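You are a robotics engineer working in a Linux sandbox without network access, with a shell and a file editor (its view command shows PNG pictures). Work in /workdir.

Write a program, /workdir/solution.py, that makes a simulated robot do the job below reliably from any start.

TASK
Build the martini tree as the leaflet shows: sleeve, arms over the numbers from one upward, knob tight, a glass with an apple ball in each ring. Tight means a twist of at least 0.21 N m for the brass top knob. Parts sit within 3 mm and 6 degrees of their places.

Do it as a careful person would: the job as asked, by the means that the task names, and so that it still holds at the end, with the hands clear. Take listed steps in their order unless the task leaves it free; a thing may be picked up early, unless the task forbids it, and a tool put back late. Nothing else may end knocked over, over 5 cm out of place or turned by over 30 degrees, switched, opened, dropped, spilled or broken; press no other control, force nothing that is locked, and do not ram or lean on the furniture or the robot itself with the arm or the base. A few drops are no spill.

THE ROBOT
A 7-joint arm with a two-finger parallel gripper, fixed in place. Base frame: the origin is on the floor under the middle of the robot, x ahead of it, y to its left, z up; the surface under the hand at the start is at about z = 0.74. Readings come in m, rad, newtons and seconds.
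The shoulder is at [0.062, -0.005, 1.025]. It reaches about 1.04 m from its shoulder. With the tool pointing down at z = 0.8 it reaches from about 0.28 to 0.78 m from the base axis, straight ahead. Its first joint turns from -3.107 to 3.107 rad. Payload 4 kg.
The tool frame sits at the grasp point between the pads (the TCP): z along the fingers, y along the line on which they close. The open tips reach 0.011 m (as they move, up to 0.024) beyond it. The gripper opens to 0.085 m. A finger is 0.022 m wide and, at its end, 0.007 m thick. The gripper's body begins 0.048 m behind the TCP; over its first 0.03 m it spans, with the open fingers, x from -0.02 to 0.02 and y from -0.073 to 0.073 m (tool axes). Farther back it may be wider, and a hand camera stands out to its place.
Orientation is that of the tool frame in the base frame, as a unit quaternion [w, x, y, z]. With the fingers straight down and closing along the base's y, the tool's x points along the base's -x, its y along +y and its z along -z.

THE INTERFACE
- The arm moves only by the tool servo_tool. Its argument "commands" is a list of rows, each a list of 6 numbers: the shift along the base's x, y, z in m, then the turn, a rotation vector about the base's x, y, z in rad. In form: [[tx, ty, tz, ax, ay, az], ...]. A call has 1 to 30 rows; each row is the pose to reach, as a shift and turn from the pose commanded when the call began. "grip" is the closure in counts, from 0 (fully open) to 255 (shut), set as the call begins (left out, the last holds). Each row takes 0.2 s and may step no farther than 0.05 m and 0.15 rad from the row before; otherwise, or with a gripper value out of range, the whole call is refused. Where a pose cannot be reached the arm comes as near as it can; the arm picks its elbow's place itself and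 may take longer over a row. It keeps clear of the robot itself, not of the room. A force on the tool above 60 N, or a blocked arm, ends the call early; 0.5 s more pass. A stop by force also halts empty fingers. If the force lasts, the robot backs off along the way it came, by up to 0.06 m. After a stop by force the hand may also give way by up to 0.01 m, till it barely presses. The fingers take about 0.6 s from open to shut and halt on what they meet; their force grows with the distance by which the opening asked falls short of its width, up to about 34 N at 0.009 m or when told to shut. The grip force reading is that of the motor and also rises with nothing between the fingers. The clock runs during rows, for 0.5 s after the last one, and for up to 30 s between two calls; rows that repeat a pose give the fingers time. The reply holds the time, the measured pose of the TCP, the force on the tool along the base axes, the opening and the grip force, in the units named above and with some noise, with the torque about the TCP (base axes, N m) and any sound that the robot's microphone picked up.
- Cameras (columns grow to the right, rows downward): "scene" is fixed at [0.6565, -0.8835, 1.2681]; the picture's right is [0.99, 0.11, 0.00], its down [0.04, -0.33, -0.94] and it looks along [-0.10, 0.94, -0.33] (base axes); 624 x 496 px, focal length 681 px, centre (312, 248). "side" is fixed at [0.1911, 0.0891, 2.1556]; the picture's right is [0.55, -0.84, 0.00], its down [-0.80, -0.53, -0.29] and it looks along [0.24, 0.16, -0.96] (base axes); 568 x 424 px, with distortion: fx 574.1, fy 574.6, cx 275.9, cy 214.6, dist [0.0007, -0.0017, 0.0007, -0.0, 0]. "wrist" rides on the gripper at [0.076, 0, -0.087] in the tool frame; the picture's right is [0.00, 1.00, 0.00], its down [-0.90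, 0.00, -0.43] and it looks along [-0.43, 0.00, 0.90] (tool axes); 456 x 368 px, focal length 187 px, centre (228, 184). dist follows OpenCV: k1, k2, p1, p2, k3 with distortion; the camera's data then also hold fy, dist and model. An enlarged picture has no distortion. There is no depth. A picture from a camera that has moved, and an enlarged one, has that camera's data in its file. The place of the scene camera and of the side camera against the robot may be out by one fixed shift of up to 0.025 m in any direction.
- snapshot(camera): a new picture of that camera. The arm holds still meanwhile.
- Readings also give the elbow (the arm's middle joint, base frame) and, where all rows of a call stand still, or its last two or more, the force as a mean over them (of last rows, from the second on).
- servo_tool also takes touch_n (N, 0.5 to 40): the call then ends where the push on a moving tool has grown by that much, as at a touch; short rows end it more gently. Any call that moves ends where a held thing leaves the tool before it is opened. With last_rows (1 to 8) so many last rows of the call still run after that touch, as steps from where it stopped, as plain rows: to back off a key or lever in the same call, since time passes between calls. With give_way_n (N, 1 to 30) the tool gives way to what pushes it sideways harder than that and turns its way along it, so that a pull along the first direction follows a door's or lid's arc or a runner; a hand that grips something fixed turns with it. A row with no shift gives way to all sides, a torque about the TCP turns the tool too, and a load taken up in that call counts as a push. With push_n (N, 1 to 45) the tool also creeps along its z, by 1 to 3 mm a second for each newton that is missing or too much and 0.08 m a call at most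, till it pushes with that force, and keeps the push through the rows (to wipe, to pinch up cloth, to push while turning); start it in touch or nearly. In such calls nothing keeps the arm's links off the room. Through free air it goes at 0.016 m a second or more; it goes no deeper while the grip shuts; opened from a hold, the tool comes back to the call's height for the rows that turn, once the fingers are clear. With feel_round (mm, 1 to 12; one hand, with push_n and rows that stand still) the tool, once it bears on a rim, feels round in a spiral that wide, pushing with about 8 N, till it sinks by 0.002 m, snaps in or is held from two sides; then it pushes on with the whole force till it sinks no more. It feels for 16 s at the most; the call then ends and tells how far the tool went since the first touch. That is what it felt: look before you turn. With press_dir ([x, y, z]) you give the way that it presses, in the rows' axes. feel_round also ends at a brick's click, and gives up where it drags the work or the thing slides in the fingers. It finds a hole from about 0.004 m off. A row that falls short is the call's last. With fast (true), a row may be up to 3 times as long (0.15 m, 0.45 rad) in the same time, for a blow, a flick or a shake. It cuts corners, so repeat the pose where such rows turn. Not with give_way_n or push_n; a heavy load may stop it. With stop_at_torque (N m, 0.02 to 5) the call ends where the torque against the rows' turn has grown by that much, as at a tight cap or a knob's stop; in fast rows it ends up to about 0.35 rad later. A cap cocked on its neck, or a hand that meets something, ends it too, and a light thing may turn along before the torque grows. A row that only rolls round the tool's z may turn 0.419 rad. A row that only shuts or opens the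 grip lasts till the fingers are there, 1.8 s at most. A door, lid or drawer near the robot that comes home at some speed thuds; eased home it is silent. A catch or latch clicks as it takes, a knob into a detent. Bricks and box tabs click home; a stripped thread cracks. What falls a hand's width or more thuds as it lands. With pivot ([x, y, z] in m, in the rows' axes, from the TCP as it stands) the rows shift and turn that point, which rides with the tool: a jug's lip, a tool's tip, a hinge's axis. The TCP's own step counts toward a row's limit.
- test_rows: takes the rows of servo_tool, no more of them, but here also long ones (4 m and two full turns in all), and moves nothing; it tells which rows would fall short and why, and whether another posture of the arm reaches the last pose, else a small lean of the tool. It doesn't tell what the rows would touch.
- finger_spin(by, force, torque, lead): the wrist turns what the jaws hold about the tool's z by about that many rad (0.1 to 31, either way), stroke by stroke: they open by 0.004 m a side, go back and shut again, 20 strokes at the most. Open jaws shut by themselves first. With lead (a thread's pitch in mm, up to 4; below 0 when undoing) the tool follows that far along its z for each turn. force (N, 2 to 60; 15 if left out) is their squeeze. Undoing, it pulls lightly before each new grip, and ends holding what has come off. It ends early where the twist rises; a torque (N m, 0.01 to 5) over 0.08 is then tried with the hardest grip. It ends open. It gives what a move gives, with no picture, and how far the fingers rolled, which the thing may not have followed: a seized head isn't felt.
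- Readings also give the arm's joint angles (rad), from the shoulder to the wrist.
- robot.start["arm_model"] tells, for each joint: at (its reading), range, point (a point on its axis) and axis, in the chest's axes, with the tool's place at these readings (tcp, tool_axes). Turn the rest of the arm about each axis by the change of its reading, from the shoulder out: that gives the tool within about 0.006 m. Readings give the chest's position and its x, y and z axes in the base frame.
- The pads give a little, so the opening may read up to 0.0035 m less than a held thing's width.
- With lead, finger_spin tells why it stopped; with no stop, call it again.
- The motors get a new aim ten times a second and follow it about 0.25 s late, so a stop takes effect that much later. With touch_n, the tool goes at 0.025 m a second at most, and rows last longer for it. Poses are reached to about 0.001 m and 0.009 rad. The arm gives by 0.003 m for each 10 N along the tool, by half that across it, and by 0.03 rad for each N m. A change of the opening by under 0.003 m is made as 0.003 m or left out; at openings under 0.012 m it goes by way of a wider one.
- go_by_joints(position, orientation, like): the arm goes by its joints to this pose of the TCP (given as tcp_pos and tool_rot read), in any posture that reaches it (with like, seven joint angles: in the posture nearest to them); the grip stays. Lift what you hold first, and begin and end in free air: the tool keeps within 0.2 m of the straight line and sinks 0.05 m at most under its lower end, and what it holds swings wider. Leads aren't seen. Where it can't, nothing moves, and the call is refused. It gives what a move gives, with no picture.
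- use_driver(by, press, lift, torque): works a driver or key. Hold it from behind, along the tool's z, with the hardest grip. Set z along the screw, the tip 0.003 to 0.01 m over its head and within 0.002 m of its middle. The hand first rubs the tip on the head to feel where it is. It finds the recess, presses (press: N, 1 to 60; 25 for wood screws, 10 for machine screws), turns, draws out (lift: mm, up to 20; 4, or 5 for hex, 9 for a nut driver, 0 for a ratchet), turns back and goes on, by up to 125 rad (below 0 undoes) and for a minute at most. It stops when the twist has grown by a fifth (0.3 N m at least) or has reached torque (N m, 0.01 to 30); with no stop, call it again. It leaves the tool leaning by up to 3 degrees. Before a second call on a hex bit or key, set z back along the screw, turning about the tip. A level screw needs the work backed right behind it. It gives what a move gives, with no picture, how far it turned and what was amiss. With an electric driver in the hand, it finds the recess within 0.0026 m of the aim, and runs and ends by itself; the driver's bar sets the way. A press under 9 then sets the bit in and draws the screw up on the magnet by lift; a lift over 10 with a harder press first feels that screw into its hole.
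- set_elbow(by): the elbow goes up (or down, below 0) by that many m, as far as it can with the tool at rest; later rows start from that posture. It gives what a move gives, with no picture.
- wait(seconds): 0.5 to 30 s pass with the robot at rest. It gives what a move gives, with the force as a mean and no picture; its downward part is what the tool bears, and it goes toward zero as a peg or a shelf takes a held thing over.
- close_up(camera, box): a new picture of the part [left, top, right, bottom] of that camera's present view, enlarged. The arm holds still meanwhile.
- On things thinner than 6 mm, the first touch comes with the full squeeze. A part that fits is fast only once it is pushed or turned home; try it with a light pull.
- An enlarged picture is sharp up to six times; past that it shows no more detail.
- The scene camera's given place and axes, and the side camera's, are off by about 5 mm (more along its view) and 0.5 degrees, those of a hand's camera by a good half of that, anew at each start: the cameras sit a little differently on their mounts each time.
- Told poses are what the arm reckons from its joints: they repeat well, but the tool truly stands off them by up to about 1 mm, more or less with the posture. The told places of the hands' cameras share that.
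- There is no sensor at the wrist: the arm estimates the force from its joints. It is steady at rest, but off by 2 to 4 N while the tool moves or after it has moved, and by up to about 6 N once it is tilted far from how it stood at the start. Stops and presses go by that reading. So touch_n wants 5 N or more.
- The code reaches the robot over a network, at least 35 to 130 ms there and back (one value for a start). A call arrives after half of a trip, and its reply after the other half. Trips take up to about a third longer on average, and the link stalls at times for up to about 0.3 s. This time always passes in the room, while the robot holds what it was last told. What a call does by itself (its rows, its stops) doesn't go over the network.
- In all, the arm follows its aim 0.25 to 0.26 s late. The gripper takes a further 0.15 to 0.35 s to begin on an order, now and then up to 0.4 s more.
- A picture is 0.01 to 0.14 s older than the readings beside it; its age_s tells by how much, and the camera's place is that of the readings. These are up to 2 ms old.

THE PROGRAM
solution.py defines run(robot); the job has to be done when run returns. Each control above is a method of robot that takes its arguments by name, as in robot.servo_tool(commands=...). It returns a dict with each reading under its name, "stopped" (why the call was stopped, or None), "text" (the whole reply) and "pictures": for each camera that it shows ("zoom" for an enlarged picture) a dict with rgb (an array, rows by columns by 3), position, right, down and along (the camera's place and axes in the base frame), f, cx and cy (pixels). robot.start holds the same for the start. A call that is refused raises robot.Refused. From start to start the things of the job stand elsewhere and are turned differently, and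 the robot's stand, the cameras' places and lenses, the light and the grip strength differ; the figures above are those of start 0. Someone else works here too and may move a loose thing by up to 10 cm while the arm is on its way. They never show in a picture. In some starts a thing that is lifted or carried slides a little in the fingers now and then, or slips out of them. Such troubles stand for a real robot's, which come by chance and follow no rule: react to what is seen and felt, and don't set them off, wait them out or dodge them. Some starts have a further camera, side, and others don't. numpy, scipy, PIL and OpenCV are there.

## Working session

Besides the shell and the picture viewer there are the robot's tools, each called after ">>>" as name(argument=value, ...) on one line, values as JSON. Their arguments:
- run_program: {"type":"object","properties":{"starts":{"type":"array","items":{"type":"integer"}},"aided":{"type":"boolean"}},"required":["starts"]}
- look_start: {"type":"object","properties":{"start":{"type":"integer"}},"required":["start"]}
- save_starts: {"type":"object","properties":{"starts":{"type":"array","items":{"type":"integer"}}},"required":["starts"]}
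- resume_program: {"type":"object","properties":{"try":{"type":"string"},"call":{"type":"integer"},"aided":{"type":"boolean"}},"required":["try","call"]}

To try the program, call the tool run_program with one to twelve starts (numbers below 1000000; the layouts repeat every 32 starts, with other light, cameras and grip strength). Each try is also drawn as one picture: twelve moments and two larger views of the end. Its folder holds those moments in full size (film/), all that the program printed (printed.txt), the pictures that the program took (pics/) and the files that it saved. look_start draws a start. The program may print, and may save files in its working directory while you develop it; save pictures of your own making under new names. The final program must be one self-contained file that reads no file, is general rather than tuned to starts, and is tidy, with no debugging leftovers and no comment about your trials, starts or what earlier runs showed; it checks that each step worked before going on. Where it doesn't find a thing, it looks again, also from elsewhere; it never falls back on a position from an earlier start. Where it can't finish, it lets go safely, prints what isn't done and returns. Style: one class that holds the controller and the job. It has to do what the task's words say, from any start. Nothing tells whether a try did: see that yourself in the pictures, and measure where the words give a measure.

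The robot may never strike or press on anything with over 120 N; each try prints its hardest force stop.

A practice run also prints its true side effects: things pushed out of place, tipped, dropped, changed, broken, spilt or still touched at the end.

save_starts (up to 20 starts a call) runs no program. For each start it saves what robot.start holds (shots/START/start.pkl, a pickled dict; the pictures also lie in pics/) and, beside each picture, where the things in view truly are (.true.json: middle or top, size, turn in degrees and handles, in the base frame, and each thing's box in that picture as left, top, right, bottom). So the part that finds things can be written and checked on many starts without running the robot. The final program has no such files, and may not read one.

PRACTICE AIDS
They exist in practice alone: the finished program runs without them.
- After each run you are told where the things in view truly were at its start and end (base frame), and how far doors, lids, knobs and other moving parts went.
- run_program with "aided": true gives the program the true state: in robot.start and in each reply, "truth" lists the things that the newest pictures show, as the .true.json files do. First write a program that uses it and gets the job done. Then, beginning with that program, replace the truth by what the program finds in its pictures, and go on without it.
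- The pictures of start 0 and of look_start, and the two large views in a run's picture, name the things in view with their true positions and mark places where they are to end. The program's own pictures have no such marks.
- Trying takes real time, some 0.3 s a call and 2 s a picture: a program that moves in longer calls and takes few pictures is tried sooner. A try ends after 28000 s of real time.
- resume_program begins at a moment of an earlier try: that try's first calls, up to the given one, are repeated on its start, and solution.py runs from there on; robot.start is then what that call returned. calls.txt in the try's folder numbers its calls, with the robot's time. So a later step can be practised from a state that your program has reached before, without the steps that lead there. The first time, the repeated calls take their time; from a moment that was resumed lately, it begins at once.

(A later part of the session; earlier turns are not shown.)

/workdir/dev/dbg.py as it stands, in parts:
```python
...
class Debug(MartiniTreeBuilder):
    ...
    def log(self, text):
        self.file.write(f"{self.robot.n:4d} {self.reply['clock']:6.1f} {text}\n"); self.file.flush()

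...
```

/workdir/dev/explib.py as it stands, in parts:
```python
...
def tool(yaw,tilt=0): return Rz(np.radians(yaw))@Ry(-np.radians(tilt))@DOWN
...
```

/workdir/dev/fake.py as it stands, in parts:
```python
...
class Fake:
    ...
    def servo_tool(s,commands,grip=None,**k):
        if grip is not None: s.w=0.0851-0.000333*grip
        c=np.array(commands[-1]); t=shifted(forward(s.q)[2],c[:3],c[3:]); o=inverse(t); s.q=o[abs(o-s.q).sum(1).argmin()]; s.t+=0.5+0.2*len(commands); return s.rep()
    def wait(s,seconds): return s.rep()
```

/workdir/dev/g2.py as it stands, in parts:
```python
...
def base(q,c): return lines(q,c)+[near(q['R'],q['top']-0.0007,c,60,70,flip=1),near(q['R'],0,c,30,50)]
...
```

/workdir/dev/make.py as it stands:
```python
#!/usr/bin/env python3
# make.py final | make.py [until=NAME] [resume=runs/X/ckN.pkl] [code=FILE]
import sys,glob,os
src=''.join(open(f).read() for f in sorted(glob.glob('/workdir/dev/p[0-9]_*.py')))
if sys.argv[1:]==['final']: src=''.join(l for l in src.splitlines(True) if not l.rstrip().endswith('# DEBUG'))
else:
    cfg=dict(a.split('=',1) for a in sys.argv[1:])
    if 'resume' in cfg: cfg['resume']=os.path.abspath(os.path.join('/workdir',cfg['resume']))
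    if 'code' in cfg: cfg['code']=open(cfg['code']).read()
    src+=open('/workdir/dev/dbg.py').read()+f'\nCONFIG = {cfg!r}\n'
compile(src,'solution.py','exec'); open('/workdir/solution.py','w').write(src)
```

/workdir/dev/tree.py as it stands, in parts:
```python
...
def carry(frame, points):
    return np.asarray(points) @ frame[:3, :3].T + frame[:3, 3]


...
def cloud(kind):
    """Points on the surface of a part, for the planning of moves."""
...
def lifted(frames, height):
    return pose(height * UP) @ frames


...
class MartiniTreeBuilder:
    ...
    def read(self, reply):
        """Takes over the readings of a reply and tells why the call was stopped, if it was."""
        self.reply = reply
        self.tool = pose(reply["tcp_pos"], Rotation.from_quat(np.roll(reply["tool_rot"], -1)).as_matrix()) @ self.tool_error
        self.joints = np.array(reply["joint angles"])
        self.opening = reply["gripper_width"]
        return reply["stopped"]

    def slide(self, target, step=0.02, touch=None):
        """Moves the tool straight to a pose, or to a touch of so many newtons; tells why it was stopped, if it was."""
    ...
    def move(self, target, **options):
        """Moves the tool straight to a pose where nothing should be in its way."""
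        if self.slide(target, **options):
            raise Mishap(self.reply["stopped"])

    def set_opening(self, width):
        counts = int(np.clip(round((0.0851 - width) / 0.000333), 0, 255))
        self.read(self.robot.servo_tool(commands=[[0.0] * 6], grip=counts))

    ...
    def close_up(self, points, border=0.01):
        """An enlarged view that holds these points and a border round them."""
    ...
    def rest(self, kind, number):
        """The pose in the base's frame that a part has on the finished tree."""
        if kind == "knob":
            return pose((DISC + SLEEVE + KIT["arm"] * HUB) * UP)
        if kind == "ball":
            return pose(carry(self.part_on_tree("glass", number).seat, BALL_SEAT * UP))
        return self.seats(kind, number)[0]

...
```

```bash
cd /workdir; for r in 25 6; do grep -h -e "SEE [0-9]* arm [01]" -e finger_spin -e TEXT -e height runs/021_start$r/log.txt | awk '/finger_spin/{f=1} f' | cut -c1-260 | head -24; done
```

```text
 354  515.0   finger_spin  {'by': 31, 'lead': 1.25, 'torque': 0.3045} -> p[ 551.8  256.1 1004. ] F[ 0.1  0.7 -1.3] T[  1.   8. -13.] w44.4/0
 354  515.0      TEXT fingers rolled: 13.614 | strokes: 5
 355  577.3   finger_spin  {'by': 31, 'lead': 1.25, 'torque': 0.3045} -> p[ 551.   256.6 1000.9] F[-0.9  0.7 -0.2] T[ 10. -10.  -2.] w44.4/0
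 355  577.3      TEXT fingers rolled: 15.882 | strokes: 6
 356  650.5   finger_spin  {'by': 31, 'lead': 1.25, 'torque': 0.3045} -> p[553.  255.1 999.6] F[-0.9 -0.8 -0.1] T[ 14.  -2. -20.] w44.4/0 STOP the twist at the wrist rose to the torque asked for
 356  650.5      TEXT fingers rolled: 8.29 | strokes: 5 | stopped: the twist at the wrist rose to the torque asked for
 356  703.3 height -0.9
 371  734.8 SEE 76 arm 0.78  d[ 0.4 -0.2  0.7] r[-0.1  0.  -0.2] at[550.6 257.7 822.3] tilt 0.1
 371  734.8 SEE 77 arm 0.73  d[0.1 0.1 0.5] r[ 0.  -0.2  0.2] at[550.5 257.3 850.6] tilt 0.0
 371  734.8 SEE 78 arm 0.67  d[0.2 0.1 1. ] r[ 0.1 -0.1 -0.3] at[550.1 257.8 878.2] tilt 0.2
 371  734.8 SEE 79 arm 0.68  d[ 0.7 -0.2  1.4] r[ 0.2  0.1 -0.4] at[550.4 257.2 906.7] tilt 0.1
 371  734.8 SEE 80 arm 0.83  d[ 1.3  0.  -0.1] r[0.  0.2 0.4] at[550.8 257.1 935.2] tilt 0.1
 392  762.8 SEE 89 arm 0.84  d[-0.3 -0.3  0.1] r[-0.   0.   0.2] at[550.3 257.4 822.4] tilt 0.1
 422  794.0 SEE 100 arm 0.85  d[-0.1 -0.3  0.1] r[ 0.  -0.  -0.1] at[550.4 257.  850.7] tilt 0.0
 454  828.8 SEE 108 arm 0.78  d[-0.4 -0.5  0.1] r[ 0.  -0.  -0.1] at[549.7 257.3 878.3] tilt 0.1
 484  860.8 SEE 116 arm 0.84  d[ 0.4 -0.3  0.2] r[ 0.1 -0.   0. ] at[550.9 256.9 906.9] tilt 0.1
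 796 1254.2 SEE 187 arm 0.59  d[-0.1  0.3  0.2] r[-0.  -0.  -0.2] at[550.3 257.5 822.1] tilt 0.1
 796 1254.2 SEE 188 arm 0.62  d[ 0.1  0.4 -0. ] r[ 0.  -0.  -0.1] at[550.6 257.3 850.2] tilt 0.1
 796 1254.2 SEE 189 arm 0.55  d[0.6 1.2 0.3] r[ 0.  -0.1 -0.4] at[550.4 258.3 878.2] tilt 0.1
 796 1254.2 SEE 190 arm 0.58  d[-0.8  0.5  0.2] r[ 0.1  0.  -0.7] at[550.2 257.2 906.7] tilt 0.1
 796 1254.2 SEE 191 arm 0.79  d[-0.2  0.2  0.1] r[ 0.   0.1 -0.3] at[550.7 257.1 934.9] tilt 0.1
 405  550.2   finger_spin  {'by': 31, 'lead': 1.25, 'torque': 0.3045} -> p[ 428.8  356.2 1003.7] F[ 0.8  0.6 -1.2] T[21. 21.  4.] w44.5/0
 405  550.2      TEXT fingers rolled: 17.628 | strokes: 6
 406  616.3   finger_spin  {'by': 31, 'lead': 1.25, 'torque': 0.3045} -> p[ 428.4  356.3 1001.2] F[ 2.1 -1.7 -1.4] T[44. 38. 24.] w44.9/0
 406  616.3      TEXT fingers rolled: 12.566 | strokes: 5
 407  675.9   finger_spin  {'by': 31, 'lead': 1.25, 'torque': 0.3045} -> p[428.5 356.6 999.7] F[ 2.3 -0.1 -0.9] T[17. 45.  7.] w44.9/0 STOP the twist at the wrist rose to the torque asked for
 407  675.9      TEXT fingers rolled: 7.418 | strokes: 5 | stopped: the twist at the wrist rose to the torque asked for
 407  727.6 height -1.9
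 422  757.2 SEE 69 arm 0.77  d[0.3 0.4 0.8] r[-0.1 -0.1 -0.2] at[429.  356.  823.5] tilt 0.8
 422  757.2 SEE 70 arm 0.68  d[0.  0.3 0.9] r[ 0.1 -0.1 -0.2] at[428.8 355.8 850.2] tilt 0.1
 422  757.2 SEE 71 arm 0.75  d[ 0.1 -0.3  1. ] r[0.2 0.  0.2] at[428.8 355.7 879. ] tilt 0.2
 422  757.2 SEE 72 arm 0.73  d[ 0.6 -0.5  0.3] r[ 0.   0.3 -0.1] at[428.9 355.1 907.1] tilt 0.1
 422  757.2 SEE 73 arm 0.83  d[ 0.9  0.9 -2. ] r[-0.1  0.1  0.6] at[429.2 355.6 935.5] tilt 0.1
 442  776.8 SEE 81 arm 0.83  d[ 0.1 -0.   0.3] r[-0.  -0.  -0.3] at[429.1 356.  823.8] tilt 0.7
 448  783.5      TEXT stopped in row 5: the force on the tool changed by as much as was asked; the commanded pose now lies on the row's line, as far along as the tool got
 472  808.9 SEE 90 arm 0.85  d[-0.5 -0.3  0.3] r[-0.  -0.  -0.3] at[428.2 355.6 850.5] tilt 0.1
 506  847.3 SEE 102 arm 0.83  d[ 0.5 -0.5  0.3] r[ 0.  -0.   0.3] at[429.3 355.2 879.3] tilt 0.2
 540  886.5 SEE 111 arm 0.86  d[0.2 0.5 0.2] r[-0.   0.   0.5] at[429.1 355.6 907.3] tilt 0.1
 598  968.1 SEE 124 arm 0.71  d[-0.2 -0.3  0.1] r[-0.  0. -0.] at[429.  355.3 935.6] tilt 0.1
 842 1276.6 SEE 188 arm 0.60  d[-0.4  0.6  0.3] r[-0.  -0.  -0.2] at[428.8 356.5 823.7] tilt 0.7
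 842 1276.6 SEE 189 arm 0.54  d[0.3 0.7 0.7] r[ 0. -0.  0.] at[428.5 356.2 850.9] tilt 0.2
 842 1276.6 SEE 190 arm 0.65  d[-0.8  0.9  0.3] r[ 0.  -0.  -0.6] at[428.5 356.1 879.2] tilt 0.2
 842 1276.6 SEE 191 arm 0.56  d[-0.1 -0.5 -0. ] r[ 0.   0.  -0.5] at[429.  355.  906.9] tilt 0.1
 842 1276.6 SEE 192 arm 0.73  d[ 0.2  0.3 -0.2] r[ 0.  0. -0.] at[429.2 355.5 935. ] tilt 0.1
```

```bash
cd /workdir; grep -n -e ck3[34] runs/021_start25/log.txt | cut -c1-100; sed -n 354,358p runs/021_start25/calls.txt; cat > dev/x_tq.py <<'EOF'
def tz():
    r = b.robot.wait(seconds=0.5); b.read(r); return r['torque'][2]
def yaw(): return np.arctan2(b.tool[1,1], b.tool[0,1])
b.log(f'q7 {b.joints[6]:.2f} open T {tz():.3f}')
b.set_opening(0); y0 = yaw(); b.log(f'shut T {tz():.3f}')
out = []
for d in [-0.01]*24 + [0.01]*45:
    b.read(b.robot._r.servo_tool(commands=[[0,0,0,0,0,d],[0,0,0,0,0,d]])); s = [l for l in b.reply['text'].splitlines() if 'sound' in l or 'hear' in l]
    out.append(f'{(yaw()-y0)*1000:.0f}:{b.reply["torque"][2]:.2f}' + ''.join(s))
b.log('TQ ' + ' '.join(out))
EOF
ck=$(grep CHECKPOINT runs/021_start25/log.txt | grep "held knob" | tail -1 | awk '{print $4}'); echo $ck; python dev/make.py resume=runs/021_start25/$ck.pkl code=dev/x_tq.py
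```

```text
288: 342  505.1 CHECKPOINT ck342 STEP knob 0 held knob real 489 cpu 63
354 577.3 s finger_spin
355 650.5 s finger_spin
356 703.3 s finger_spin
357 704.5 s servo_tool
358 706.5 s servo_tool
ck342
```

>>> resume_program(try="021_start25", call=356)

```text
start 25: the program ran to its end; ended at 774 s after 72 calls; force stops 0; side effects: mt knob is still touched; picture: runs/023_start25/film.png
truly, at the start (base frame, m): martini tree base middle [0.552, 0.257, 0.858], turned -3.0 degrees; long brass sleeve middle [0.42, 0.272, 0.754], turned -139.0 degrees; brass tree arm middle [0.189, 0.381, 0.764], turned 113.0 degrees; tasting glass middle [0.785, 0.15, 0.79], turned -44.0 degrees; apple ball middle [0.591, -0.016, 0.759], turned 175.0 degrees; brass tree arm middle [0.304, 0.393, 0.762], turned 135.0 degrees; tasting glass middle [0.726, 0.089, 0.79], turned -44.0 degrees; apple ball middle [0.683, -0.052, 0.759], turned 58.0 degrees; brass tree arm middle [0.348, 0.437, 0.762], turned 135.0 degrees; tasting glass middle [0.612, 0.102, 0.763], turned -133.0 degrees; apple ball middle [0.732, -0.017, 0.759], turned 135.0 degrees; brass tree arm middle [0.392, 0.481, 0.762], turned 135.0 degrees; tasting glass middle [0.891, 0.088, 0.79], turned -56.0 degrees; apple ball middle [0.684, 0.017, 0.762], turned 55.0 degrees; brass tree arm middle [0.436, 0.524, 0.762], turned 135.0 degrees; tasting glass middle [0.791, 0.027, 0.79], turned -44.0 degrees
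truly, at the end (base frame, m): martini tree base middle [0.552, 0.256, 0.858], turned -3.0 degrees; long brass sleeve middle [0.552, 0.256, 0.789], turned 123.0 degrees; brass tree arm middle [0.506, 0.244, 0.95], turned -165.0 degrees; tasting glass middle [0.785, 0.15, 0.79], turned -44.0 degrees; apple ball middle [0.591, -0.016, 0.759], turned 175.0 degrees; brass tree arm middle [0.581, 0.293, 0.894], turned 51.0 degrees; tasting glass middle [0.726, 0.089, 0.79], turned -44.0 degrees; apple ball middle [0.683, -0.052, 0.759], turned 58.0 degrees; brass tree arm middle [0.549, 0.209, 0.838], turned -93.0 degrees; tasting glass middle [0.301, 0.626, 0.782], turned -106.0 degrees; apple ball middle [0.732, -0.017, 0.759], turned 135.0 degrees; brass tree arm middle [0.596, 0.239, 0.866], turned -21.0 degrees; tasting glass middle [0.891, 0.088, 0.79], turned -56.0 degrees; apple ball middle [0.684, 0.017, 0.762], turned 55.0 degrees; brass tree arm middle [0.525, 0.296, 0.922], turned 123.0 degrees; tasting glass middle [0.791, 0.027, 0.79], turned -44.0 degrees
real 119 cpu 1 calls 345
```

```bash
cd /workdir; cut -c1-1200 runs/023_start25/log.txt
```

```text
 343  704.3 q7 -1.02 open T -0.200
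 344  704.3   servo_tool [0. 0. 0. 0. 0. 0.] {'grip': 255} -> p[552.9 255.  999.6] F[-1.1 -1.  -0.2] T[ 41. -23. -21.] w29.6/41
 345  707.3 shut T -0.110
 345  774.2 TQ -4:-0.02 -11:-0.05 -19:0.14 -27:0.18 -36:0.24 -44:0.32 -55:0.35 -68:0.35 -76:0.34 -87:0.47 -93:0.35 -110:0.20 -114:0.29 -121:0.32 -138:0.38 -144:0.36 -151:0.26 -166:0.29 -175:0.30 -185:0.27 -194:0.29 -211:0.35 -216:0.34 -222:0.33 -227:0.24 -224:-0.36 -222:-0.34 -211:-0.41 -198:-0.36 -187:-0.40 -175:-0.38 -170:-0.37 -158:-0.38 -149:-0.40 -138:-0.33 -129:-0.44 -118:-0.39 -107:-0.42 -99:-0.45 -89:-0.37 -80:-0.41 -74:-0.44 -63:-0.50 -55:-0.52 -40:-0.53 -32:-0.48 -23:-0.36 -15:-0.40 -4:-0.35 8:-0.40 19:-0.23 31:-0.31 42:-0.20 52:-0.21 65:-0.16 75:-0.33 85:-0.38 89:-0.40 102:-0.22 114:-0.41 124:-0.24 129:-0.36 141:-0.27 155:-0.37 159:-0.39 172:-0.32 184:-0.37 188:-0.34 202:-0.30
```

```bash
cd /workdir; cat > dev/x_tq.py <<'EOF'
def tz():
    r = b.robot.wait(seconds=0.5); b.read(r); return r['torque'][2]
def yaw(): return np.arctan2(b.tool[1,1], b.tool[0,1])
def shot(name):
    v = b.close_up(carry(b.base.pose @ b.rest('knob', 0), cloud('knob')), 0.004); cv2.imwrite(name + '.png', v.image[..., ::-1].clip(0, 255).astype(np.uint8))
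def sweep(label, ds):
    out = []
    for d in ds:
        b.read(b.robot._r.servo_tool(commands=[[0,0,0,0,0,d],[0,0,0,0,0,d]]))
        out.append(f'{(yaw()-y0)*1000:.0f}:{b.reply["torque"][2]:.2f}')
    b.log(label + ' ' + ' '.join(out))
y0 = yaw(); shot('a')
sweep('OPEN', [-0.01]*14 + [0.01]*14)
b.set_opening(0); shot('b')
sweep('SHUT', [-0.01]*8 + [-0.04]*16); shot('c')
b.set_opening(0.044); shot('d')
EOF
python dev/make.py resume=runs/021_start25/ck342.pkl code=dev/x_tq.py
```

```text
(no output)
```

>>> resume_program(try="021_start25", call=356)

```text
start 25: the program ran to its end; ended at 757 s after 58 calls; force stops 0; side effects: none; picture: runs/024_start25/film.png
truly, at the start (base frame, m): martini tree base middle [0.552, 0.257, 0.858], turned -3.0 degrees; long brass sleeve middle [0.42, 0.272, 0.754], turned -139.0 degrees; brass tree arm middle [0.189, 0.381, 0.764], turned 113.0 degrees; tasting glass middle [0.785, 0.15, 0.79], turned -44.0 degrees; apple ball middle [0.591, -0.016, 0.759], turned 175.0 degrees; brass tree arm middle [0.304, 0.393, 0.762], turned 135.0 degrees; tasting glass middle [0.726, 0.089, 0.79], turned -44.0 degrees; apple ball middle [0.683, -0.052, 0.759], turned 58.0 degrees; brass tree arm middle [0.348, 0.437, 0.762], turned 135.0 degrees; tasting glass middle [0.612, 0.102, 0.763], turned -133.0 degrees; apple ball middle [0.732, -0.017, 0.759], turned 135.0 degrees; brass tree arm middle [0.392, 0.481, 0.762], turned 135.0 degrees; tasting glass middle [0.891, 0.088, 0.79], turned -56.0 degrees; apple ball middle [0.684, 0.017, 0.762], turned 55.0 degrees; brass tree arm middle [0.436, 0.524, 0.762], turned 135.0 degrees; tasting glass middle [0.791, 0.027, 0.79], turned -44.0 degrees
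truly, at the end (base frame, m): martini tree base middle [0.551, 0.257, 0.858], turned -4.0 degrees; long brass sleeve middle [0.551, 0.257, 0.789], turned 123.0 degrees; brass tree arm middle [0.506, 0.245, 0.95], turned -166.0 degrees; tasting glass middle [0.785, 0.15, 0.79], turned -44.0 degrees; apple ball middle [0.591, -0.016, 0.759], turned 175.0 degrees; brass tree arm middle [0.582, 0.293, 0.894], turned 50.0 degrees; tasting glass middle [0.726, 0.089, 0.79], turned -44.0 degrees; apple ball middle [0.683, -0.052, 0.759], turned 58.0 degrees; brass tree arm middle [0.548, 0.209, 0.838], turned -94.0 degrees; tasting glass middle [0.301, 0.626, 0.782], turned -106.0 degrees; apple ball middle [0.732, -0.017, 0.759], turned 135.0 degrees; brass tree arm middle [0.596, 0.239, 0.866], turned -22.0 degrees; tasting glass middle [0.891, 0.088, 0.79], turned -56.0 degrees; apple ball middle [0.684, 0.017, 0.762], turned 55.0 degrees; brass tree arm middle [0.526, 0.297, 0.922], turned 122.0 degrees; tasting glass middle [0.791, 0.027, 0.79], turned -44.0 degrees
real 52 cpu 1 calls 348
```

```bash
cd /workdir; grep -e OPEN -e SHUT runs/024_start25/log.txt; python - <<'EOF'
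import cv2,numpy as np
I=[cv2.imread(f'/workdir/runs/024_start25/{n}.png') for n in 'abcd']
cv2.imwrite('/workdir/dev/t.png',np.hstack(I))
EOF
```

```text
 343  730.6 OPEN -8:-0.17 -18:-0.21 -27:-0.16 -35:-0.17 -48:-0.15 -59:-0.20 -67:-0.05 -75:-0.07 -84:-0.15 -92:-0.14 -109:-0.20 -116:-0.11 -127:-0.10 -135:-0.08 -127:-0.09 -118:-0.10 -108:-0.10 -99:-0.06 -90:-0.12 -82:-0.02 -67:-0.10 -59:-0.07 -50:-0.06 -40:-0.14 -31:-0.12 -18:-0.07 -10:0.01 -0:-0.09
 345  755.8 SHUT -2:0.10 -8:0.05 -15:0.17 -25:0.14 -35:0.31 -44:0.28 -53:0.18 -63:0.40 -101:0.43 -144:0.39 -180:0.37 -222:0.24 -264:0.28 -306:0.30 -346:0.22 -386:0.10 -424:0.29 -465:0.45 -504:0.40 -545:0.23 -585:0.39 -630:0.12 -664:0.17 -707:0.17
```

View /workdir/dev/t.png

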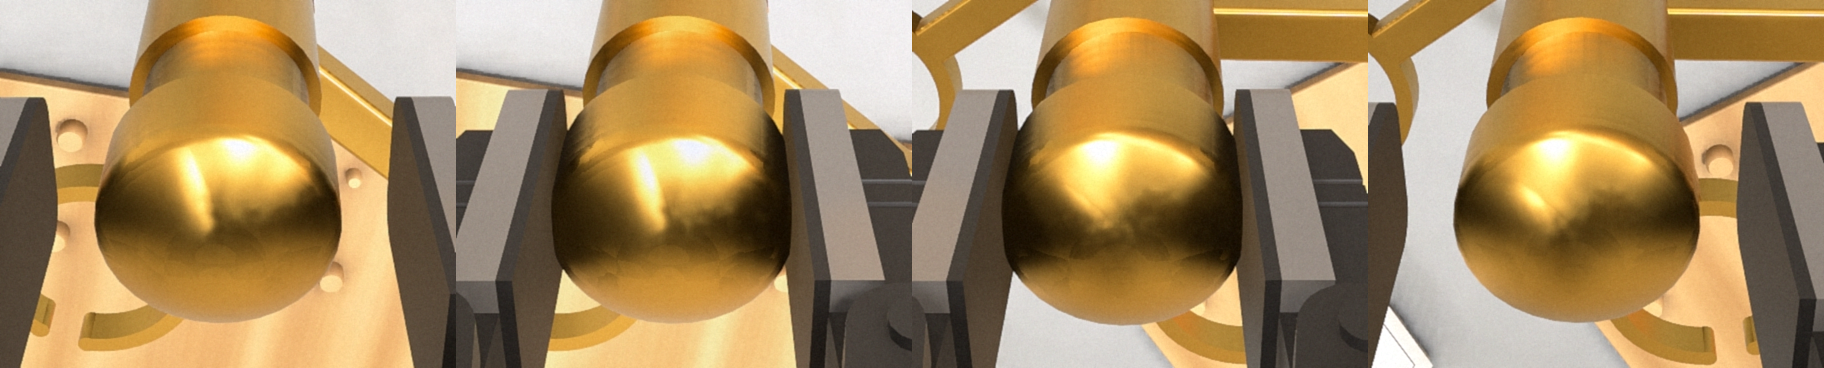

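```bash
cd /workdir; for r in 1 12 2 21 25 3 6; do echo -n "start $r: "; grep -h "grip': 255" runs/021_start$r/log.txt | tail -1 | awk '{printf "%s ", $NF}'; grep -h -e "TEXT fingers" -e height runs/021_start$r/log.txt | tail -2 | cut -c18-130 | tr '\n' ' '; echo; done; grep -n finger_spin runs/021_start12/calls.txt;  grep CHECKPOINT runs/021_start12/log.txt | grep "held knob" | tail -1
cat > dev/x_tq.py <<'EOF'
def yaw(): return np.arctan2(b.tool[1,1], b.tool[0,1])
def sweep(label, ds):
    out = []
    for d in ds:
        b.read(b.robot._r.servo_tool(commands=[[0,0,0,0,0,d],[0,0,0,0,0,d]]))
        out.append(((yaw()-y0)*1000, b.reply["torque"][2]))
    b.log(label + ' ' + ' '.join(f'{a:.0f}:{t:.2f}' for a, t in np.reshape(out, (-1, 4, 2)).mean(1)))
y0 = yaw()
sweep('OPEN', [-0.01]*12 + [0.01]*12)
b.set_opening(0)
sweep('LOOSEN', [0.01]*16 + [0.03]*24)
sweep('TIGHTEN', [-0.03]*48)
b.set_opening(0.044)
sweep('OPEN', [-0.01]*12 + [0.01]*12)
EOF
python dev/make.py resume=runs/021_start12/ck381.pkl code=dev/x_tq.py; ls runs/021_start12/ck3*
```

```text
start 1: w29.5/21 TEXT fingers rolled: 10.542 | strokes: 6 | stopped: the twist at the wrist rose to the torque asked for t -1.8 
start 12: w29.5/22 TEXT fingers rolled: 4.276 | strokes: 4 | stopped: the twist at the wrist rose to the torque asked for t -1.1 
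start 2: w29.5/24 TEXT fingers rolled: 7.418 | strokes: 5 | stopped: the twist at the wrist rose to the torque asked for t -1.0 
start 21: w29.6/42 TEXT fingers rolled: 10.542 | strokes: 6 | stopped: the twist at the wrist rose to the torque asked for t -2.0 
start 25: w29.6/41 TEXT fingers rolled: 8.29 | strokes: 5 | stopped: the twist at the wrist rose to the torque asked for t -0.9 
start 3: w29.5/25 TEXT fingers rolled: 8.709 | strokes: 7 | stopped: the twist at the wrist rose to the torque asked for t -1.4 
start 6: w29.6/27 TEXT fingers rolled: 7.418 | strokes: 5 | stopped: the twist at the wrist rose to the torque asked for t -1.9 
390:390 619.0 s finger_spin
391:391 691.5 s finger_spin
392:392 730.0 s finger_spin
 382  540.8 CHECKPOINT ck382 STEP knob 0 held knob real 543 cpu 81
runs/021_start12/ck301.pkl
runs/021_start12/ck318.pkl
runs/021_start12/ck327.pkl
runs/021_start12/ck341.pkl
runs/021_start12/ck350.pkl
runs/021_start12/ck358.pkl
runs/021_start12/ck367.pkl
runs/021_start12/ck382.pkl
```

```bash
cd /workdir; python dev/make.py resume=runs/021_start12/ck382.pkl code=dev/x_tq.py
```

```text
(no output)
```

>>> resume_program(try="021_start12", call=392)

```text
start 12: the program ran to its end; ended at 869 s after 138 calls; force stops 0; side effects: none; picture: runs/025_start12/film.png
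truly, at the start (base frame, m): martini tree base middle [0.427, 0.448, 0.858], turned -134.0 degrees; long brass sleeve middle [0.428, 0.558, 0.754], turned -125.0 degrees; brass tree arm middle [0.172, 0.376, 0.76], turned -56.0 degrees; tasting glass middle [0.633, 0.302, 0.79], turned -46.0 degrees; apple ball middle [0.453, 0.163, 0.759], turned 76.0 degrees; brass tree arm middle [0.131, 0.552, 0.762], turned 137.0 degrees; tasting glass middle [0.572, 0.244, 0.79], turned -46.0 degrees; apple ball middle [0.572, 0.077, 0.759], turned 35.0 degrees; brass tree arm middle [0.207, 0.578, 0.762], turned 135.0 degrees; tasting glass middle [0.51, 0.185, 0.79], turned -46.0 degrees; apple ball middle [0.508, 0.055, 0.759], turned -43.0 degrees; brass tree arm middle [0.211, 0.71, 0.762], turned 154.0 degrees; tasting glass middle [0.75, 0.15, 0.763], turned 44.0 degrees; apple ball middle [0.471, 0.127, 0.759], turned 58.0 degrees; brass tree arm middle [0.409, 0.7, 0.754], turned 53.0 degrees; tasting glass middle [0.625, 0.139, 0.79], turned -142.0 degrees
truly, at the end (base frame, m): martini tree base middle [0.427, 0.448, 0.858], turned -134.0 degrees; long brass sleeve middle [0.427, 0.448, 0.789], turned -8.0 degrees; brass tree arm middle [0.385, 0.426, 0.866], turned -152.0 degrees; tasting glass middle [0.633, 0.302, 0.79], turned -46.0 degrees; apple ball middle [0.453, 0.163, 0.759], turned 76.0 degrees; brass tree arm middle [0.435, 0.401, 0.894], turned -80.0 degrees; tasting glass middle [0.572, 0.244, 0.79], turned -46.0 degrees; apple ball middle [0.572, 0.077, 0.759], turned 35.0 degrees; brass tree arm middle [0.393, 0.481, 0.838], turned 136.0 degrees; tasting glass middle [0.51, 0.185, 0.79], turned -46.0 degrees; apple ball middle [0.508,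 0.055, 0.759], turned -43.0 degrees; brass tree arm middle [0.449, 0.489, 0.95], turned 62.0 degrees; tasting glass middle [0.75, 0.15, 0.763], turned 44.0 degrees; apple ball middle [0.471, 0.127, 0.759], turned 58.0 degrees; brass tree arm middle [0.474, 0.441, 0.922], turned -9.0 degrees; tasting glass middle [0.625, 0.139, 0.79], turned -142.0 degrees
real 187 cpu 1 calls 384
```

```bash
cd /workdir; cut -c1-400 runs/025_start12/log.txt
```

```text
 382  754.4 OPEN -24:-0.10 -63:-0.16 -104:-0.10 -95:-0.07 -57:-0.04 -19:-0.15
 383  754.4   servo_tool [0. 0. 0. 0. 0. 0.] {'grip': 255} -> p[426.2 447.3 999.3] F[-0.1 -1.2  1.1] T[ -3.  11. -15.] w29.5/22
 383  795.9 LOOSEN 17:-0.32 58:-0.38 96:-0.28 137:-0.16 229:-0.14 349:-0.26 472:-0.28 590:-0.38 710:-0.26 834:-0.30
 383  843.8 TIGHTEN 804:-0.02 687:0.08 569:0.14 447:-0.06 328:0.07 207:0.10 91:0.08 -25:0.24 -147:0.02 -271:-0.00 -390:0.12 -507:0.13
 384  843.8   servo_tool [0. 0. 0. 0. 0. 0.] {'grip': 123} -> p[426.1 447.5 999. ] F[-1.2 -1.7  0.1] T[46.  8.  2.] w44.8/0
 384  868.9 OPEN -585:-0.07 -624:-0.11 -664:-0.04 -659:-0.07 -617:-0.10 -579:-0.15
```

```bash
cd /workdir; cat > dev/x_tq.py <<'EOF'
p = b.robot._r.close_up(camera='wrist', box=[180,120,280,200]); b.log('TRUTH ' + str(p.get('truth'))[:900])
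for tq, force in ((0.3, 15), (0.3, 60), (0.4, 60), (0.5, 60), (0.8, 60), (2.0, 60), (0.25, 60)):
    b.read(b.robot.finger_spin(by=3, lead=1.25, torque=tq, force=force))
b.log(b.reply['text'])
b.read(b.robot.finger_spin(by=-3, lead=-1.25, torque=1.0, force=60))
b.read(b.robot.finger_spin(by=6, lead=1.25, torque=0.3, force=60))
EOF
python dev/make.py resume=runs/021_start12/ck382.pkl code=dev/x_tq.py
```

```text
(no output)
```

>>> resume_program(try="021_start12", call=392, aided=true)

```text
start 12: the program ran to its end; ended at 942 s after 10 calls; force stops 0; side effects: none; picture: runs/026_start12/film.png
truly, at the start (base frame, m): martini tree base middle [0.427, 0.448, 0.858], turned -134.0 degrees; long brass sleeve middle [0.428, 0.558, 0.754], turned -125.0 degrees; brass tree arm middle [0.172, 0.376, 0.76], turned -56.0 degrees; tasting glass middle [0.633, 0.302, 0.79], turned -46.0 degrees; apple ball middle [0.453, 0.163, 0.759], turned 76.0 degrees; brass tree arm middle [0.131, 0.552, 0.762], turned 137.0 degrees; tasting glass middle [0.572, 0.244, 0.79], turned -46.0 degrees; apple ball middle [0.572, 0.077, 0.759], turned 35.0 degrees; brass tree arm middle [0.207, 0.578, 0.762], turned 135.0 degrees; tasting glass middle [0.51, 0.185, 0.79], turned -46.0 degrees; apple ball middle [0.508, 0.055, 0.759], turned -43.0 degrees; brass tree arm middle [0.211, 0.71, 0.762], turned 154.0 degrees; tasting glass middle [0.75, 0.15, 0.763], turned 44.0 degrees; apple ball middle [0.471, 0.127, 0.759], turned 58.0 degrees; brass tree arm middle [0.409, 0.7, 0.754], turned 53.0 degrees; tasting glass middle [0.625, 0.139, 0.79], turned -142.0 degrees
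truly, at the end (base frame, m): martini tree base middle [0.427, 0.448, 0.858], turned -134.0 degrees; long brass sleeve middle [0.427, 0.448, 0.789], turned -8.0 degrees; brass tree arm middle [0.385, 0.425, 0.866], turned -152.0 degrees; tasting glass middle [0.633, 0.302, 0.79], turned -46.0 degrees; apple ball middle [0.453, 0.163, 0.759], turned 76.0 degrees; brass tree arm middle [0.435, 0.401, 0.894], turned -80.0 degrees; tasting glass middle [0.572, 0.244, 0.79], turned -46.0 degrees; apple ball middle [0.572, 0.077, 0.759], turned 35.0 degrees; brass tree arm middle [0.393, 0.48, 0.838], turned 136.0 degrees; tasting glass middle [0.51, 0.185, 0.79], turned -46.0 degrees; apple ball middle [0.508, 0.055, 0.759], turned -43.0 degrees; brass tree arm middle [0.448, 0.49, 0.95], turned 64.0 degrees; tasting glass middle [0.75, 0.15, 0.763], turned 44.0 degrees; apple ball middle [0.471, 0.127, 0.759], turned 58.0 degrees; brass tree arm middle [0.474, 0.441, 0.922], turned -8.0 degrees; tasting glass middle [0.625, 0.139, 0.79], turned -142.0 degrees
real 269 cpu 1 calls 391
```

```bash
cd /workdir; cut -c1-1000 runs/026_start12/log.txt
```

```text
 382  730.2 TRUTH [{'name': 'martini tree base', 'centre': [0.427, 0.448, 0.858], 'size': [0.15, 0.15, 0.237], 'yaw': -134.0, 'tilt': 0, 'foot_top_z': [0.74, 0.977]}, {'name': 'long brass sleeve', 'centre': [0.427, 0.448, 0.789], 'size': [0.028, 0.028, 0.07], 'yaw': -8.0, 'tilt': 180, 'foot_top_z': [0.754, 0.824]}, {'name': 'brass tree arm', 'centre': [0.385, 0.425, 0.866], 'size': [0.123, 0.048, 0.028], 'yaw': -152.0, 'tilt': 0, 'foot_top_z': [0.852, 0.88]}, {'name': 'tasting glass', 'centre': [0.633, 0.302, 0.79], 'size': [0.056, 0.056, 0.085], 'yaw': -46.0, 'tilt': 0, 'foot_top_z': [0.748, 0.833]}, {'name': 'apple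 ball', 'centre': [0.453, 0.163, 0.759], 'size': [0.022, 0.022, 0.022], 'yaw': 76.0, 'tilt': 0, 'foot_top_z': [0.748, 0.77]}, {'name': 'brass tree arm', 'centre': [0.436, 0.401, 0.894], 'size': [0.123, 0.048, 0.028], 'yaw': -80.0, 'tilt': 0, 'foot_top_z': [0.88, 0.908]}, {'name': 'tasting glas
 383  730.2   finger_spin  {'by': 3, 'lead': 1.25, 'torque': 0.3, 'force': 15} -> p[426.1 447.7 999. ] F[-0.9  0.  -0.7] T[ -5.   0. -21.] w44.8/0 STOP the twist at the wrist rose to the torque asked for
 383  730.2      TEXT fingers rolled: 2.635 | strokes: 6 | stopped: the twist at the wrist rose to the torque asked for
 384  772.3   finger_spin  {'by': 3, 'lead': 1.25, 'torque': 0.3, 'force': 60} -> p[426.1 447.8 999.2] F[-0.4 -1.3 -1.2] T[  6.  -8. -26.] w44.8/0 STOP the twist at the wrist rose to the torque asked for
 384  772.3      TEXT fingers rolled: 0.262 | strokes: 2 | stopped: the twist at the wrist rose to the torque asked for
 385  786.5   finger_spin  {'by': 3, 'lead': 1.25, 'torque': 0.4, 'force': 60} -> p[426.5 447.2 999.3] F[-0.2 -0.9 -1.1] T[19. 14. -9.] w44.8/0
 385  786.5      TEXT fingers rolled: 3.002 | strokes: 2
 386  808.1   finger_spin  {'by': 3, 'lead': 1.25, 'torque': 0.5, 'force': 60} -> p[425.7 447.1 999. ] F[ 1.3 -1.  -1.1] T[ 20.  35. -14.] w44.8/0
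 386  808.1      TEXT fingers rolled: 3.002 | strokes: 3
 387  837.2   finger_spin  {'by': 3, 'lead': 1.25, 'torque': 0.8, 'force': 60} -> p[426.5 447.5 999.3] F[ 0.1 -1.2 -0.5] T[32. 29. -4.] w44.8/0
 387  837.2      TEXT fingers rolled: 3.002 | strokes: 3
 388  863.9   finger_spin  {'by': 3, 'lead': 1.25, 'torque': 2.0, 'force': 60} -> p[426.4 447.8 999.2] F[-0.2 -1.7 -0.3] T[ 25.  -6. -17.] w44.8/0
 388  863.9      TEXT fingers rolled: 3.002 | strokes: 3
 389  890.5   finger_spin  {'by': 3, 'lead': 1.25, 'torque': 0.25, 'force': 60} -> p[426.5 448.2 999.3] F[ 0.  -1.9 -2.1] T[31. 28. -7.] w44.8/0 STOP the twist at the wrist rose to the torque asked for
 389  890.5      TEXT fingers rolled: 0.017 | strokes: 2 | stopped: the twist at the wrist rose to the torque asked for
 389  904.0 clock: 904.0
tcp_pos: [0.4265, 0.4482, 0.9993]
tool_rot: [-0.004, 0.747, -0.665, -0.002]
ft_force: [0.0, -1.9, -2.1]
mean force: [-0.12, -1.75, -2.02]
torque: [0.31, 0.28, -0.07]
gripper_width: 0.0448
grip_force: 0.2
joint angles: [1.018, 0.686, 0.29, 1.031, -0.187, 1.44, -2.222]
elbow: [0.2059, 0.225, 1.349]
chest position: [0.0, -0.0002, 1.0249]
chest axes: [[1.0, 0.0, 0.0], [0.0, 1.0, 0.0], [0.0, 0.0, 1.0]]
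fingers rolled: 0.017
strokes: 2
stopped: the twist at the wrist rose to the torque asked for
 390  904.0   finger_spin  {'by': -3, 'lead': -1.25, 'torque': 1.0, 'force': 60} -> p[426.7 448.  999.6] F[ 1.8 -1.5 -0.9] T[ 23.  43. -24.] w44.8/0
 390  904.0      TEXT fingers rolled: -3.002 | strokes: 2
 391  915.9   finger_spin  {'by': 6, 'lead': 1.25, 'torque': 0.3, 'force': 60} -> p[427.2 444.7 999.1] F[-0.4 -2.6  0.4] T[ 30.  -3. -22.] w44.8/0
 391  915.9      TEXT fingers rolled: 6.004 | strokes: 3
```

```bash
cd /workdir
cat > dev/x_tq.py <<'EOF'
def yaw(): return np.arctan2(b.tool[1,1], b.tool[0,1])
def sweep(label, ds, **k):
    out = []
    for d in ds:
        b.read(b.robot._r.servo_tool(commands=[[0,0,0,0,0,d],[0,0,0,0,0,d]], **k))
        out.append(((yaw()-y0)*1000, b.reply["torque"][2], b.reply['ft_force'][2], b.tool[2,3]*1000, b.opening*1000, b.reply['grip_force']))
    o = np.array(out)
    b.log(f'{label} mean {o[2:,1].mean():.3f} F{o[-1,2]:.0f} z{o[0,3]:.1f}..{o[-1,3]:.1f} w{o[-1,4]:.1f}/{o[-1,5]:.0f} ' + ' '.join(f'{a:.0f}:{t:.2f}' for a, t in o[:, :2].reshape(-1, 4, 2).mean(1)))
def shot(name):
    v = b.close_up(carry(b.base.pose @ b.rest('knob', 0), cloud('knob')), 0.004); cv2.imwrite(name + '.png', v.image[..., ::-1].clip(0, 255).astype(np.uint8))
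y0 = yaw(); b.held = None
top = lifted(b.tool, 0.032); b.move(top)
for w in (0.014, 0.02, 0.024):
    b.set_opening(w)
    b.slide(lifted(top, -0.025), 0.003, 8)
    b.read(b.robot.servo_tool(commands=[[0]*6]*10, push_n=40)); shot(f'w{w}')
    sweep(f'TIGHTEN {w}', [-0.02]*20, push_n=40)
    sweep(f'LOOSEN {w}', [0.02]*20, push_n=40)
    b.move(top)
EOF
python dev/make.py resume=runs/021_start12/ck382.pkl code=dev/x_tq.py
```

```text
(no output)
```

>>> resume_program(try="021_start12", call=392)

```text
start 12: the program ran to its end; ended at 878 s after 136 calls; force stops 0; side effects: mt arm3 is still touched; mt knob is still touched; picture: runs/027_start12/film.png
truly, at the start (base frame, m): martini tree base middle [0.427, 0.448, 0.858], turned -134.0 degrees; long brass sleeve middle [0.428, 0.558, 0.754], turned -125.0 degrees; brass tree arm middle [0.172, 0.376, 0.76], turned -56.0 degrees; tasting glass middle [0.633, 0.302, 0.79], turned -46.0 degrees; apple ball middle [0.453, 0.163, 0.759], turned 76.0 degrees; brass tree arm middle [0.131, 0.552, 0.762], turned 137.0 degrees; tasting glass middle [0.572, 0.244, 0.79], turned -46.0 degrees; apple ball middle [0.572, 0.077, 0.759], turned 35.0 degrees; brass tree arm middle [0.207, 0.578, 0.762], turned 135.0 degrees; tasting glass middle [0.51, 0.185, 0.79], turned -46.0 degrees; apple ball middle [0.508, 0.055, 0.759], turned -43.0 degrees; brass tree arm middle [0.211, 0.71, 0.762], turned 154.0 degrees; tasting glass middle [0.75, 0.15, 0.763], turned 44.0 degrees; apple ball middle [0.471, 0.127, 0.759], turned 58.0 degrees; brass tree arm middle [0.409, 0.7, 0.754], turned 53.0 degrees; tasting glass middle [0.625, 0.139, 0.79], turned -142.0 degrees
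truly, at the end (base frame, m): martini tree base middle [0.427, 0.444, 0.86], turned -134.0 degrees; long brass sleeve middle [0.427, 0.442, 0.79], turned -9.0 degrees; brass tree arm middle [0.385, 0.422, 0.868], turned -153.0 degrees; tasting glass middle [0.633, 0.302, 0.79], turned -46.0 degrees; apple ball middle [0.453, 0.163, 0.759], turned 76.0 degrees; brass tree arm middle [0.434, 0.398, 0.896], turned -81.0 degrees; tasting glass middle [0.572, 0.244, 0.79], turned -46.0 degrees; apple ball middle [0.572, 0.077, 0.759], turned 35.0 degrees; brass tree arm middle [0.393, 0.477, 0.839], turned 135.0 degrees; tasting glass middle [0.51, 0.185, 0.79], turned -46.0 degrees; apple ball middle [0.508, 0.055, 0.759], turned -43.0 degrees; brass tree arm middle [0.45, 0.488, 0.95], turned 61.0 degrees; tasting glass middle [0.75, 0.15, 0.763], turned 44.0 degrees; apple ball middle [0.471, 0.127, 0.759], turned 58.0 degrees; brass tree arm middle [0.474, 0.437, 0.923], turned -10.0 degrees; tasting glass middle [0.625, 0.139, 0.79], turned -142.0 degrees
^^^^^^^^^^^^^^^^^^^^^^^^^^^^^^^^^^^^^^^^^^^^^^^^^^
  File "<string>", line 19, in <module>
  File "solution.py", line 908, in move
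    raise Mishap(self.reply["stopped"])
<run_path>.Mishap: stopped in row 5: the arm was blocked (hand on something outside); the commanded pose is now the measured one

real 251 cpu 1 calls 398
```

```bash
cd /workdir; cut -c1-260 runs/027_start12/log.txt; python - <<'EOF'
import cv2,numpy as np,glob
I=[cv2.imread(f) for f in sorted(glob.glob('/workdir/runs/027_start12/w0*.png'))]
cv2.imwrite('/workdir/dev/t.png',np.hstack(I))
EOF
```

```text
 383  730.2   servo_tool [ 0.  0. 32.  0.  0.  0.] {} -> p[ 426.7  447.2 1031.4] F[-1.1  0.  -1.1] T[ -2.  -4. -11.] w44.8/0
 384  731.5   servo_tool [0. 0. 0. 0. 0. 0.] {'grip': 214} -> p[ 426.6  447.2 1031.5] F[-1.2  0.  -1.1] T[ -2.  -5. -11.] w13.7/0
 385  732.8   servo_tool [ -0.    0.1 -25.1   0.    0.    0. ] {'touch_n': 8} -> p[ 426.3  447.4 1019.6] F[-0.5 -2.   2. ] T[ 27.   0. -15.] w14.0/0 STOP stopped in row 7: the force on the tool changed by as much as was asked; the commanded pose now lies on th
 385  732.8      TEXT stopped in row 7: the force on the tool changed by as much as was asked; the commanded pose now lies on the row's line, as far along as the tool got
 386  734.9   servo_tool [0 0 0 0 0 0] {'push_n': 40} -> p[ 426.9  447.7 1018.2] F[-5.4 -8.5 40.5] T[  2.  -9. -19.] w17.3/6
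 387  758.4 TIGHTEN 0.014 mean 0.126 F39 z1018.1..1018.9 w14.8/22 -50:-0.03 -128:0.14 -208:0.16 -288:0.14 -368:0.08
 387  779.0 LOOSEN 0.014 mean -0.228 F39 z1019.0..1017.0 w20.3/18 -357:-0.24 -281:-0.26 -204:-0.21 -124:-0.12 -41:-0.29
 388  779.0   servo_tool [ -1.9  -0.8  14.4 -18.6  24.1  12.2] {} -> p[ 428.   448.2 1019.3] F[ 2.7 -1.8 23.6] T[ 39.   0. -18.] w13.7/18
 389  780.6   servo_tool [0. 0. 0. 0. 0. 0.] {'grip': 195} -> p[ 428.1  448.  1018.5] F[-0.8 -0.6 -0.4] T[23. 16.  4.] w20.0/0
 390  782.6   servo_tool [ -1.8  -0.6 -12.1  -0.9  -4.4  -6.3] {'touch_n': 8} -> p[ 427.8  448.  1017.4] F[-0.3 -0.8  0.3] T[10. 13.  0.] w20.0/0 STOP stopped in row 2: the force on the tool changed by as much as was asked; the commanded pose now lies on the r
 390  782.6      TEXT stopped in row 2: the force on the tool changed by as much as was asked; the commanded pose now lies on the row's line, as far along as the tool got
 391  783.6   servo_tool [0 0 0 0 0 0] {'push_n': 40} -> p[ 428.7  448.1 1015.6] F[-4.1 -6.3 40. ] T[-53.  23. -18.] w23.6/22
 392  806.2 TIGHTEN 0.02 mean 0.084 F40 z1015.6..1016.1 w22.3/19 -39:0.04 -116:0.10 -200:0.08 -277:0.05 -359:0.12
 392  826.6 LOOSEN 0.02 mean -0.183 F40 z1016.1..1016.8 w20.9/20 -354:-0.15 -275:-0.20 -195:-0.22 -114:-0.14 -33:-0.19
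 393  826.6   servo_tool [ -3.9  -1.6  14.6 -25.8  20.2  -2.4] {} -> p[ 427.   448.  1016.4] F[ 0.9 -1.8 21.6] T[ 28.   0. -14.] w21.6/19
 394  828.4   servo_tool [0. 0. 0. 0. 0. 0.] {'grip': 183} -> p[ 426.8  448.1 1019.8] F[-0.1 -1.1 -0.5] T[ 15.  15. -24.] w24.5/0
 395  830.2   servo_tool [ -0.5  -0.7 -13.4   5.9  -6.8  -1.9] {'touch_n': 8} -> p[ 425.7  447.5 1015.7] F[-0.2 -1.4  0.1] T[12. 22.  1.] w24.5/0 STOP stopped in row 2: the force on the tool changed by as much as was asked; the commanded pose now lies on the r
 395  830.2      TEXT stopped in row 2: the force on the tool changed by as much as was asked; the commanded pose now lies on the row's line, as far along as the tool got
 396  831.2   servo_tool [0 0 0 0 0 0] {'push_n': 40} -> p[426.1 447.3 970.7] F[ 1.2 -3.9 16.4] T[ 15.  14. -10.] w29.2/19
 397  854.7 TIGHTEN 0.024 mean 0.347 F41 z964.5..963.3 w30.4/22 -37:0.05 -110:0.35 -193:0.46 -273:0.39 -354:0.28
 397  875.4 LOOSEN 0.024 mean -0.188 F40 z963.3..954.0 w31.1/21 -348:-0.12 -273:-0.16 -194:-0.20 -113:-0.23 -31:-0.15
 398  875.4   servo_tool [  3.2   0.5  77.4 -13.2  11.1   3.9] {} -> p[424.4 445.3 966.9] F[-2.9 -3.2 -1.4] T[13. 26.  8.] w28.1/21 STOP stopped in row 5: the arm was blocked (hand on something outside); the commanded pose is now the measured one
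 398  875.4      TEXT stops so far: 1 | stopped in row 5: the arm was blocked (hand on something outside); the commanded pose is now the measured one
 398  878.0 Traceback (most recent call last):
  File "solution.py", line 1759, in run
    exec(CONFIG.get('code', 'builder.build()'), globals() | {'builder': builder, 'b': builder})
    ~~~~^^^^^^^^^^^^^^^^^^^^^^^^^^^^^^^^^^^^^^^^^^^^^^^^^^^^^^^^^^^^^^^^^^^^^^^^^^^^^^^^^^^^^^^
  File "<string>", line 19, in <module>
  File "solution.py", line 908, in move
    raise Mishap(self.reply["stopped"])
<run_path>.Mishap: stopped in row 5: the arm was blocked (hand on something outside); the commanded pose is now the measured one
```

View /workdir/dev/t.png

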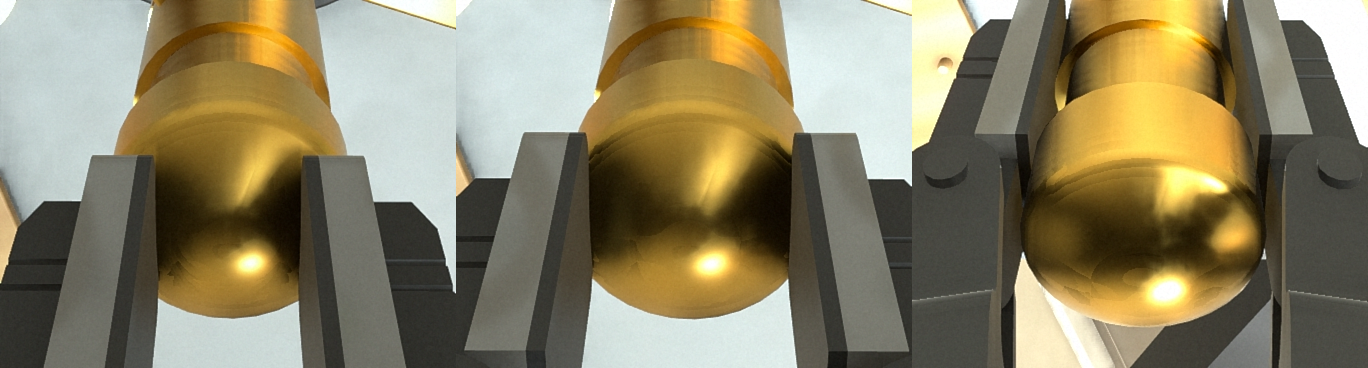

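```bash
cd /workdir; cat > dev/x_tq.py <<'EOF'
R = b.robot._r
def T(): return b.reply['torque'][2]
for tq in (0.2, 0.15, 0.1, 0.06, 0.03):
    b.read(b.robot.finger_spin(by=6, lead=1.25, torque=tq))
for i in range(4):
    if b.read(b.robot.finger_spin(by=31, lead=1.25, torque=0.3)): break
# free air stop_at_torque
for tq in (0.05, 0.1, 0.15, 0.2):
    out = []
    for s in (1, -1, 1, -1):
        out.append(bool(b.read(R.servo_tool(commands=[[0,0,0,0,0,s*0.05*(k+1)] for k in range(12)], stop_at_torque=tq))))
    b.log(f'AIR {tq} {out}')
for rep in range(5):
    b.read(R.servo_tool(commands=[[0]*6], grip=255)); o = [T()]
    b.read(R.servo_tool(commands=[[0,0,0,0,0,-0.03*(k+1)] for k in range(4)])); o.append(T())
    for s in (0.5, 2, 5): b.read(R.wait(seconds=s)); o.append(T())
    b.read(R.servo_tool(commands=[[0]*6], grip=130)); o.append(T()); b.read(R.wait(seconds=1)); o.append(T())
    b.log('SHUT, turned, +.5, +2, +5, open, +1: ' + ' '.join(f'{t:.2f}' for t in o))
    b.read(R.servo_tool(commands=[[0,0,0,0,0,0.12]]))
for tq in (0.2, 0.25, 0.3, 0.35, 0.4):
    out = []
    for rep in range(4):
        b.read(R.servo_tool(commands=[[0]*6], grip=255))
        out.append(bool(b.read(R.servo_tool(commands=[[0,0,0,0,0,-0.05*(k+1)] for k in range(8)], stop_at_torque=tq))))
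        b.read(R.servo_tool(commands=[[0]*6], grip=130)); b.read(R.servo_tool(commands=[[0,0,0,0,0,0.2]]))
    b.log(f'KNOB {tq} {out}')
EOF
python dev/make.py resume=runs/021_start12/ck382.pkl code=dev/x_tq.py
```

```text
(no output)
```

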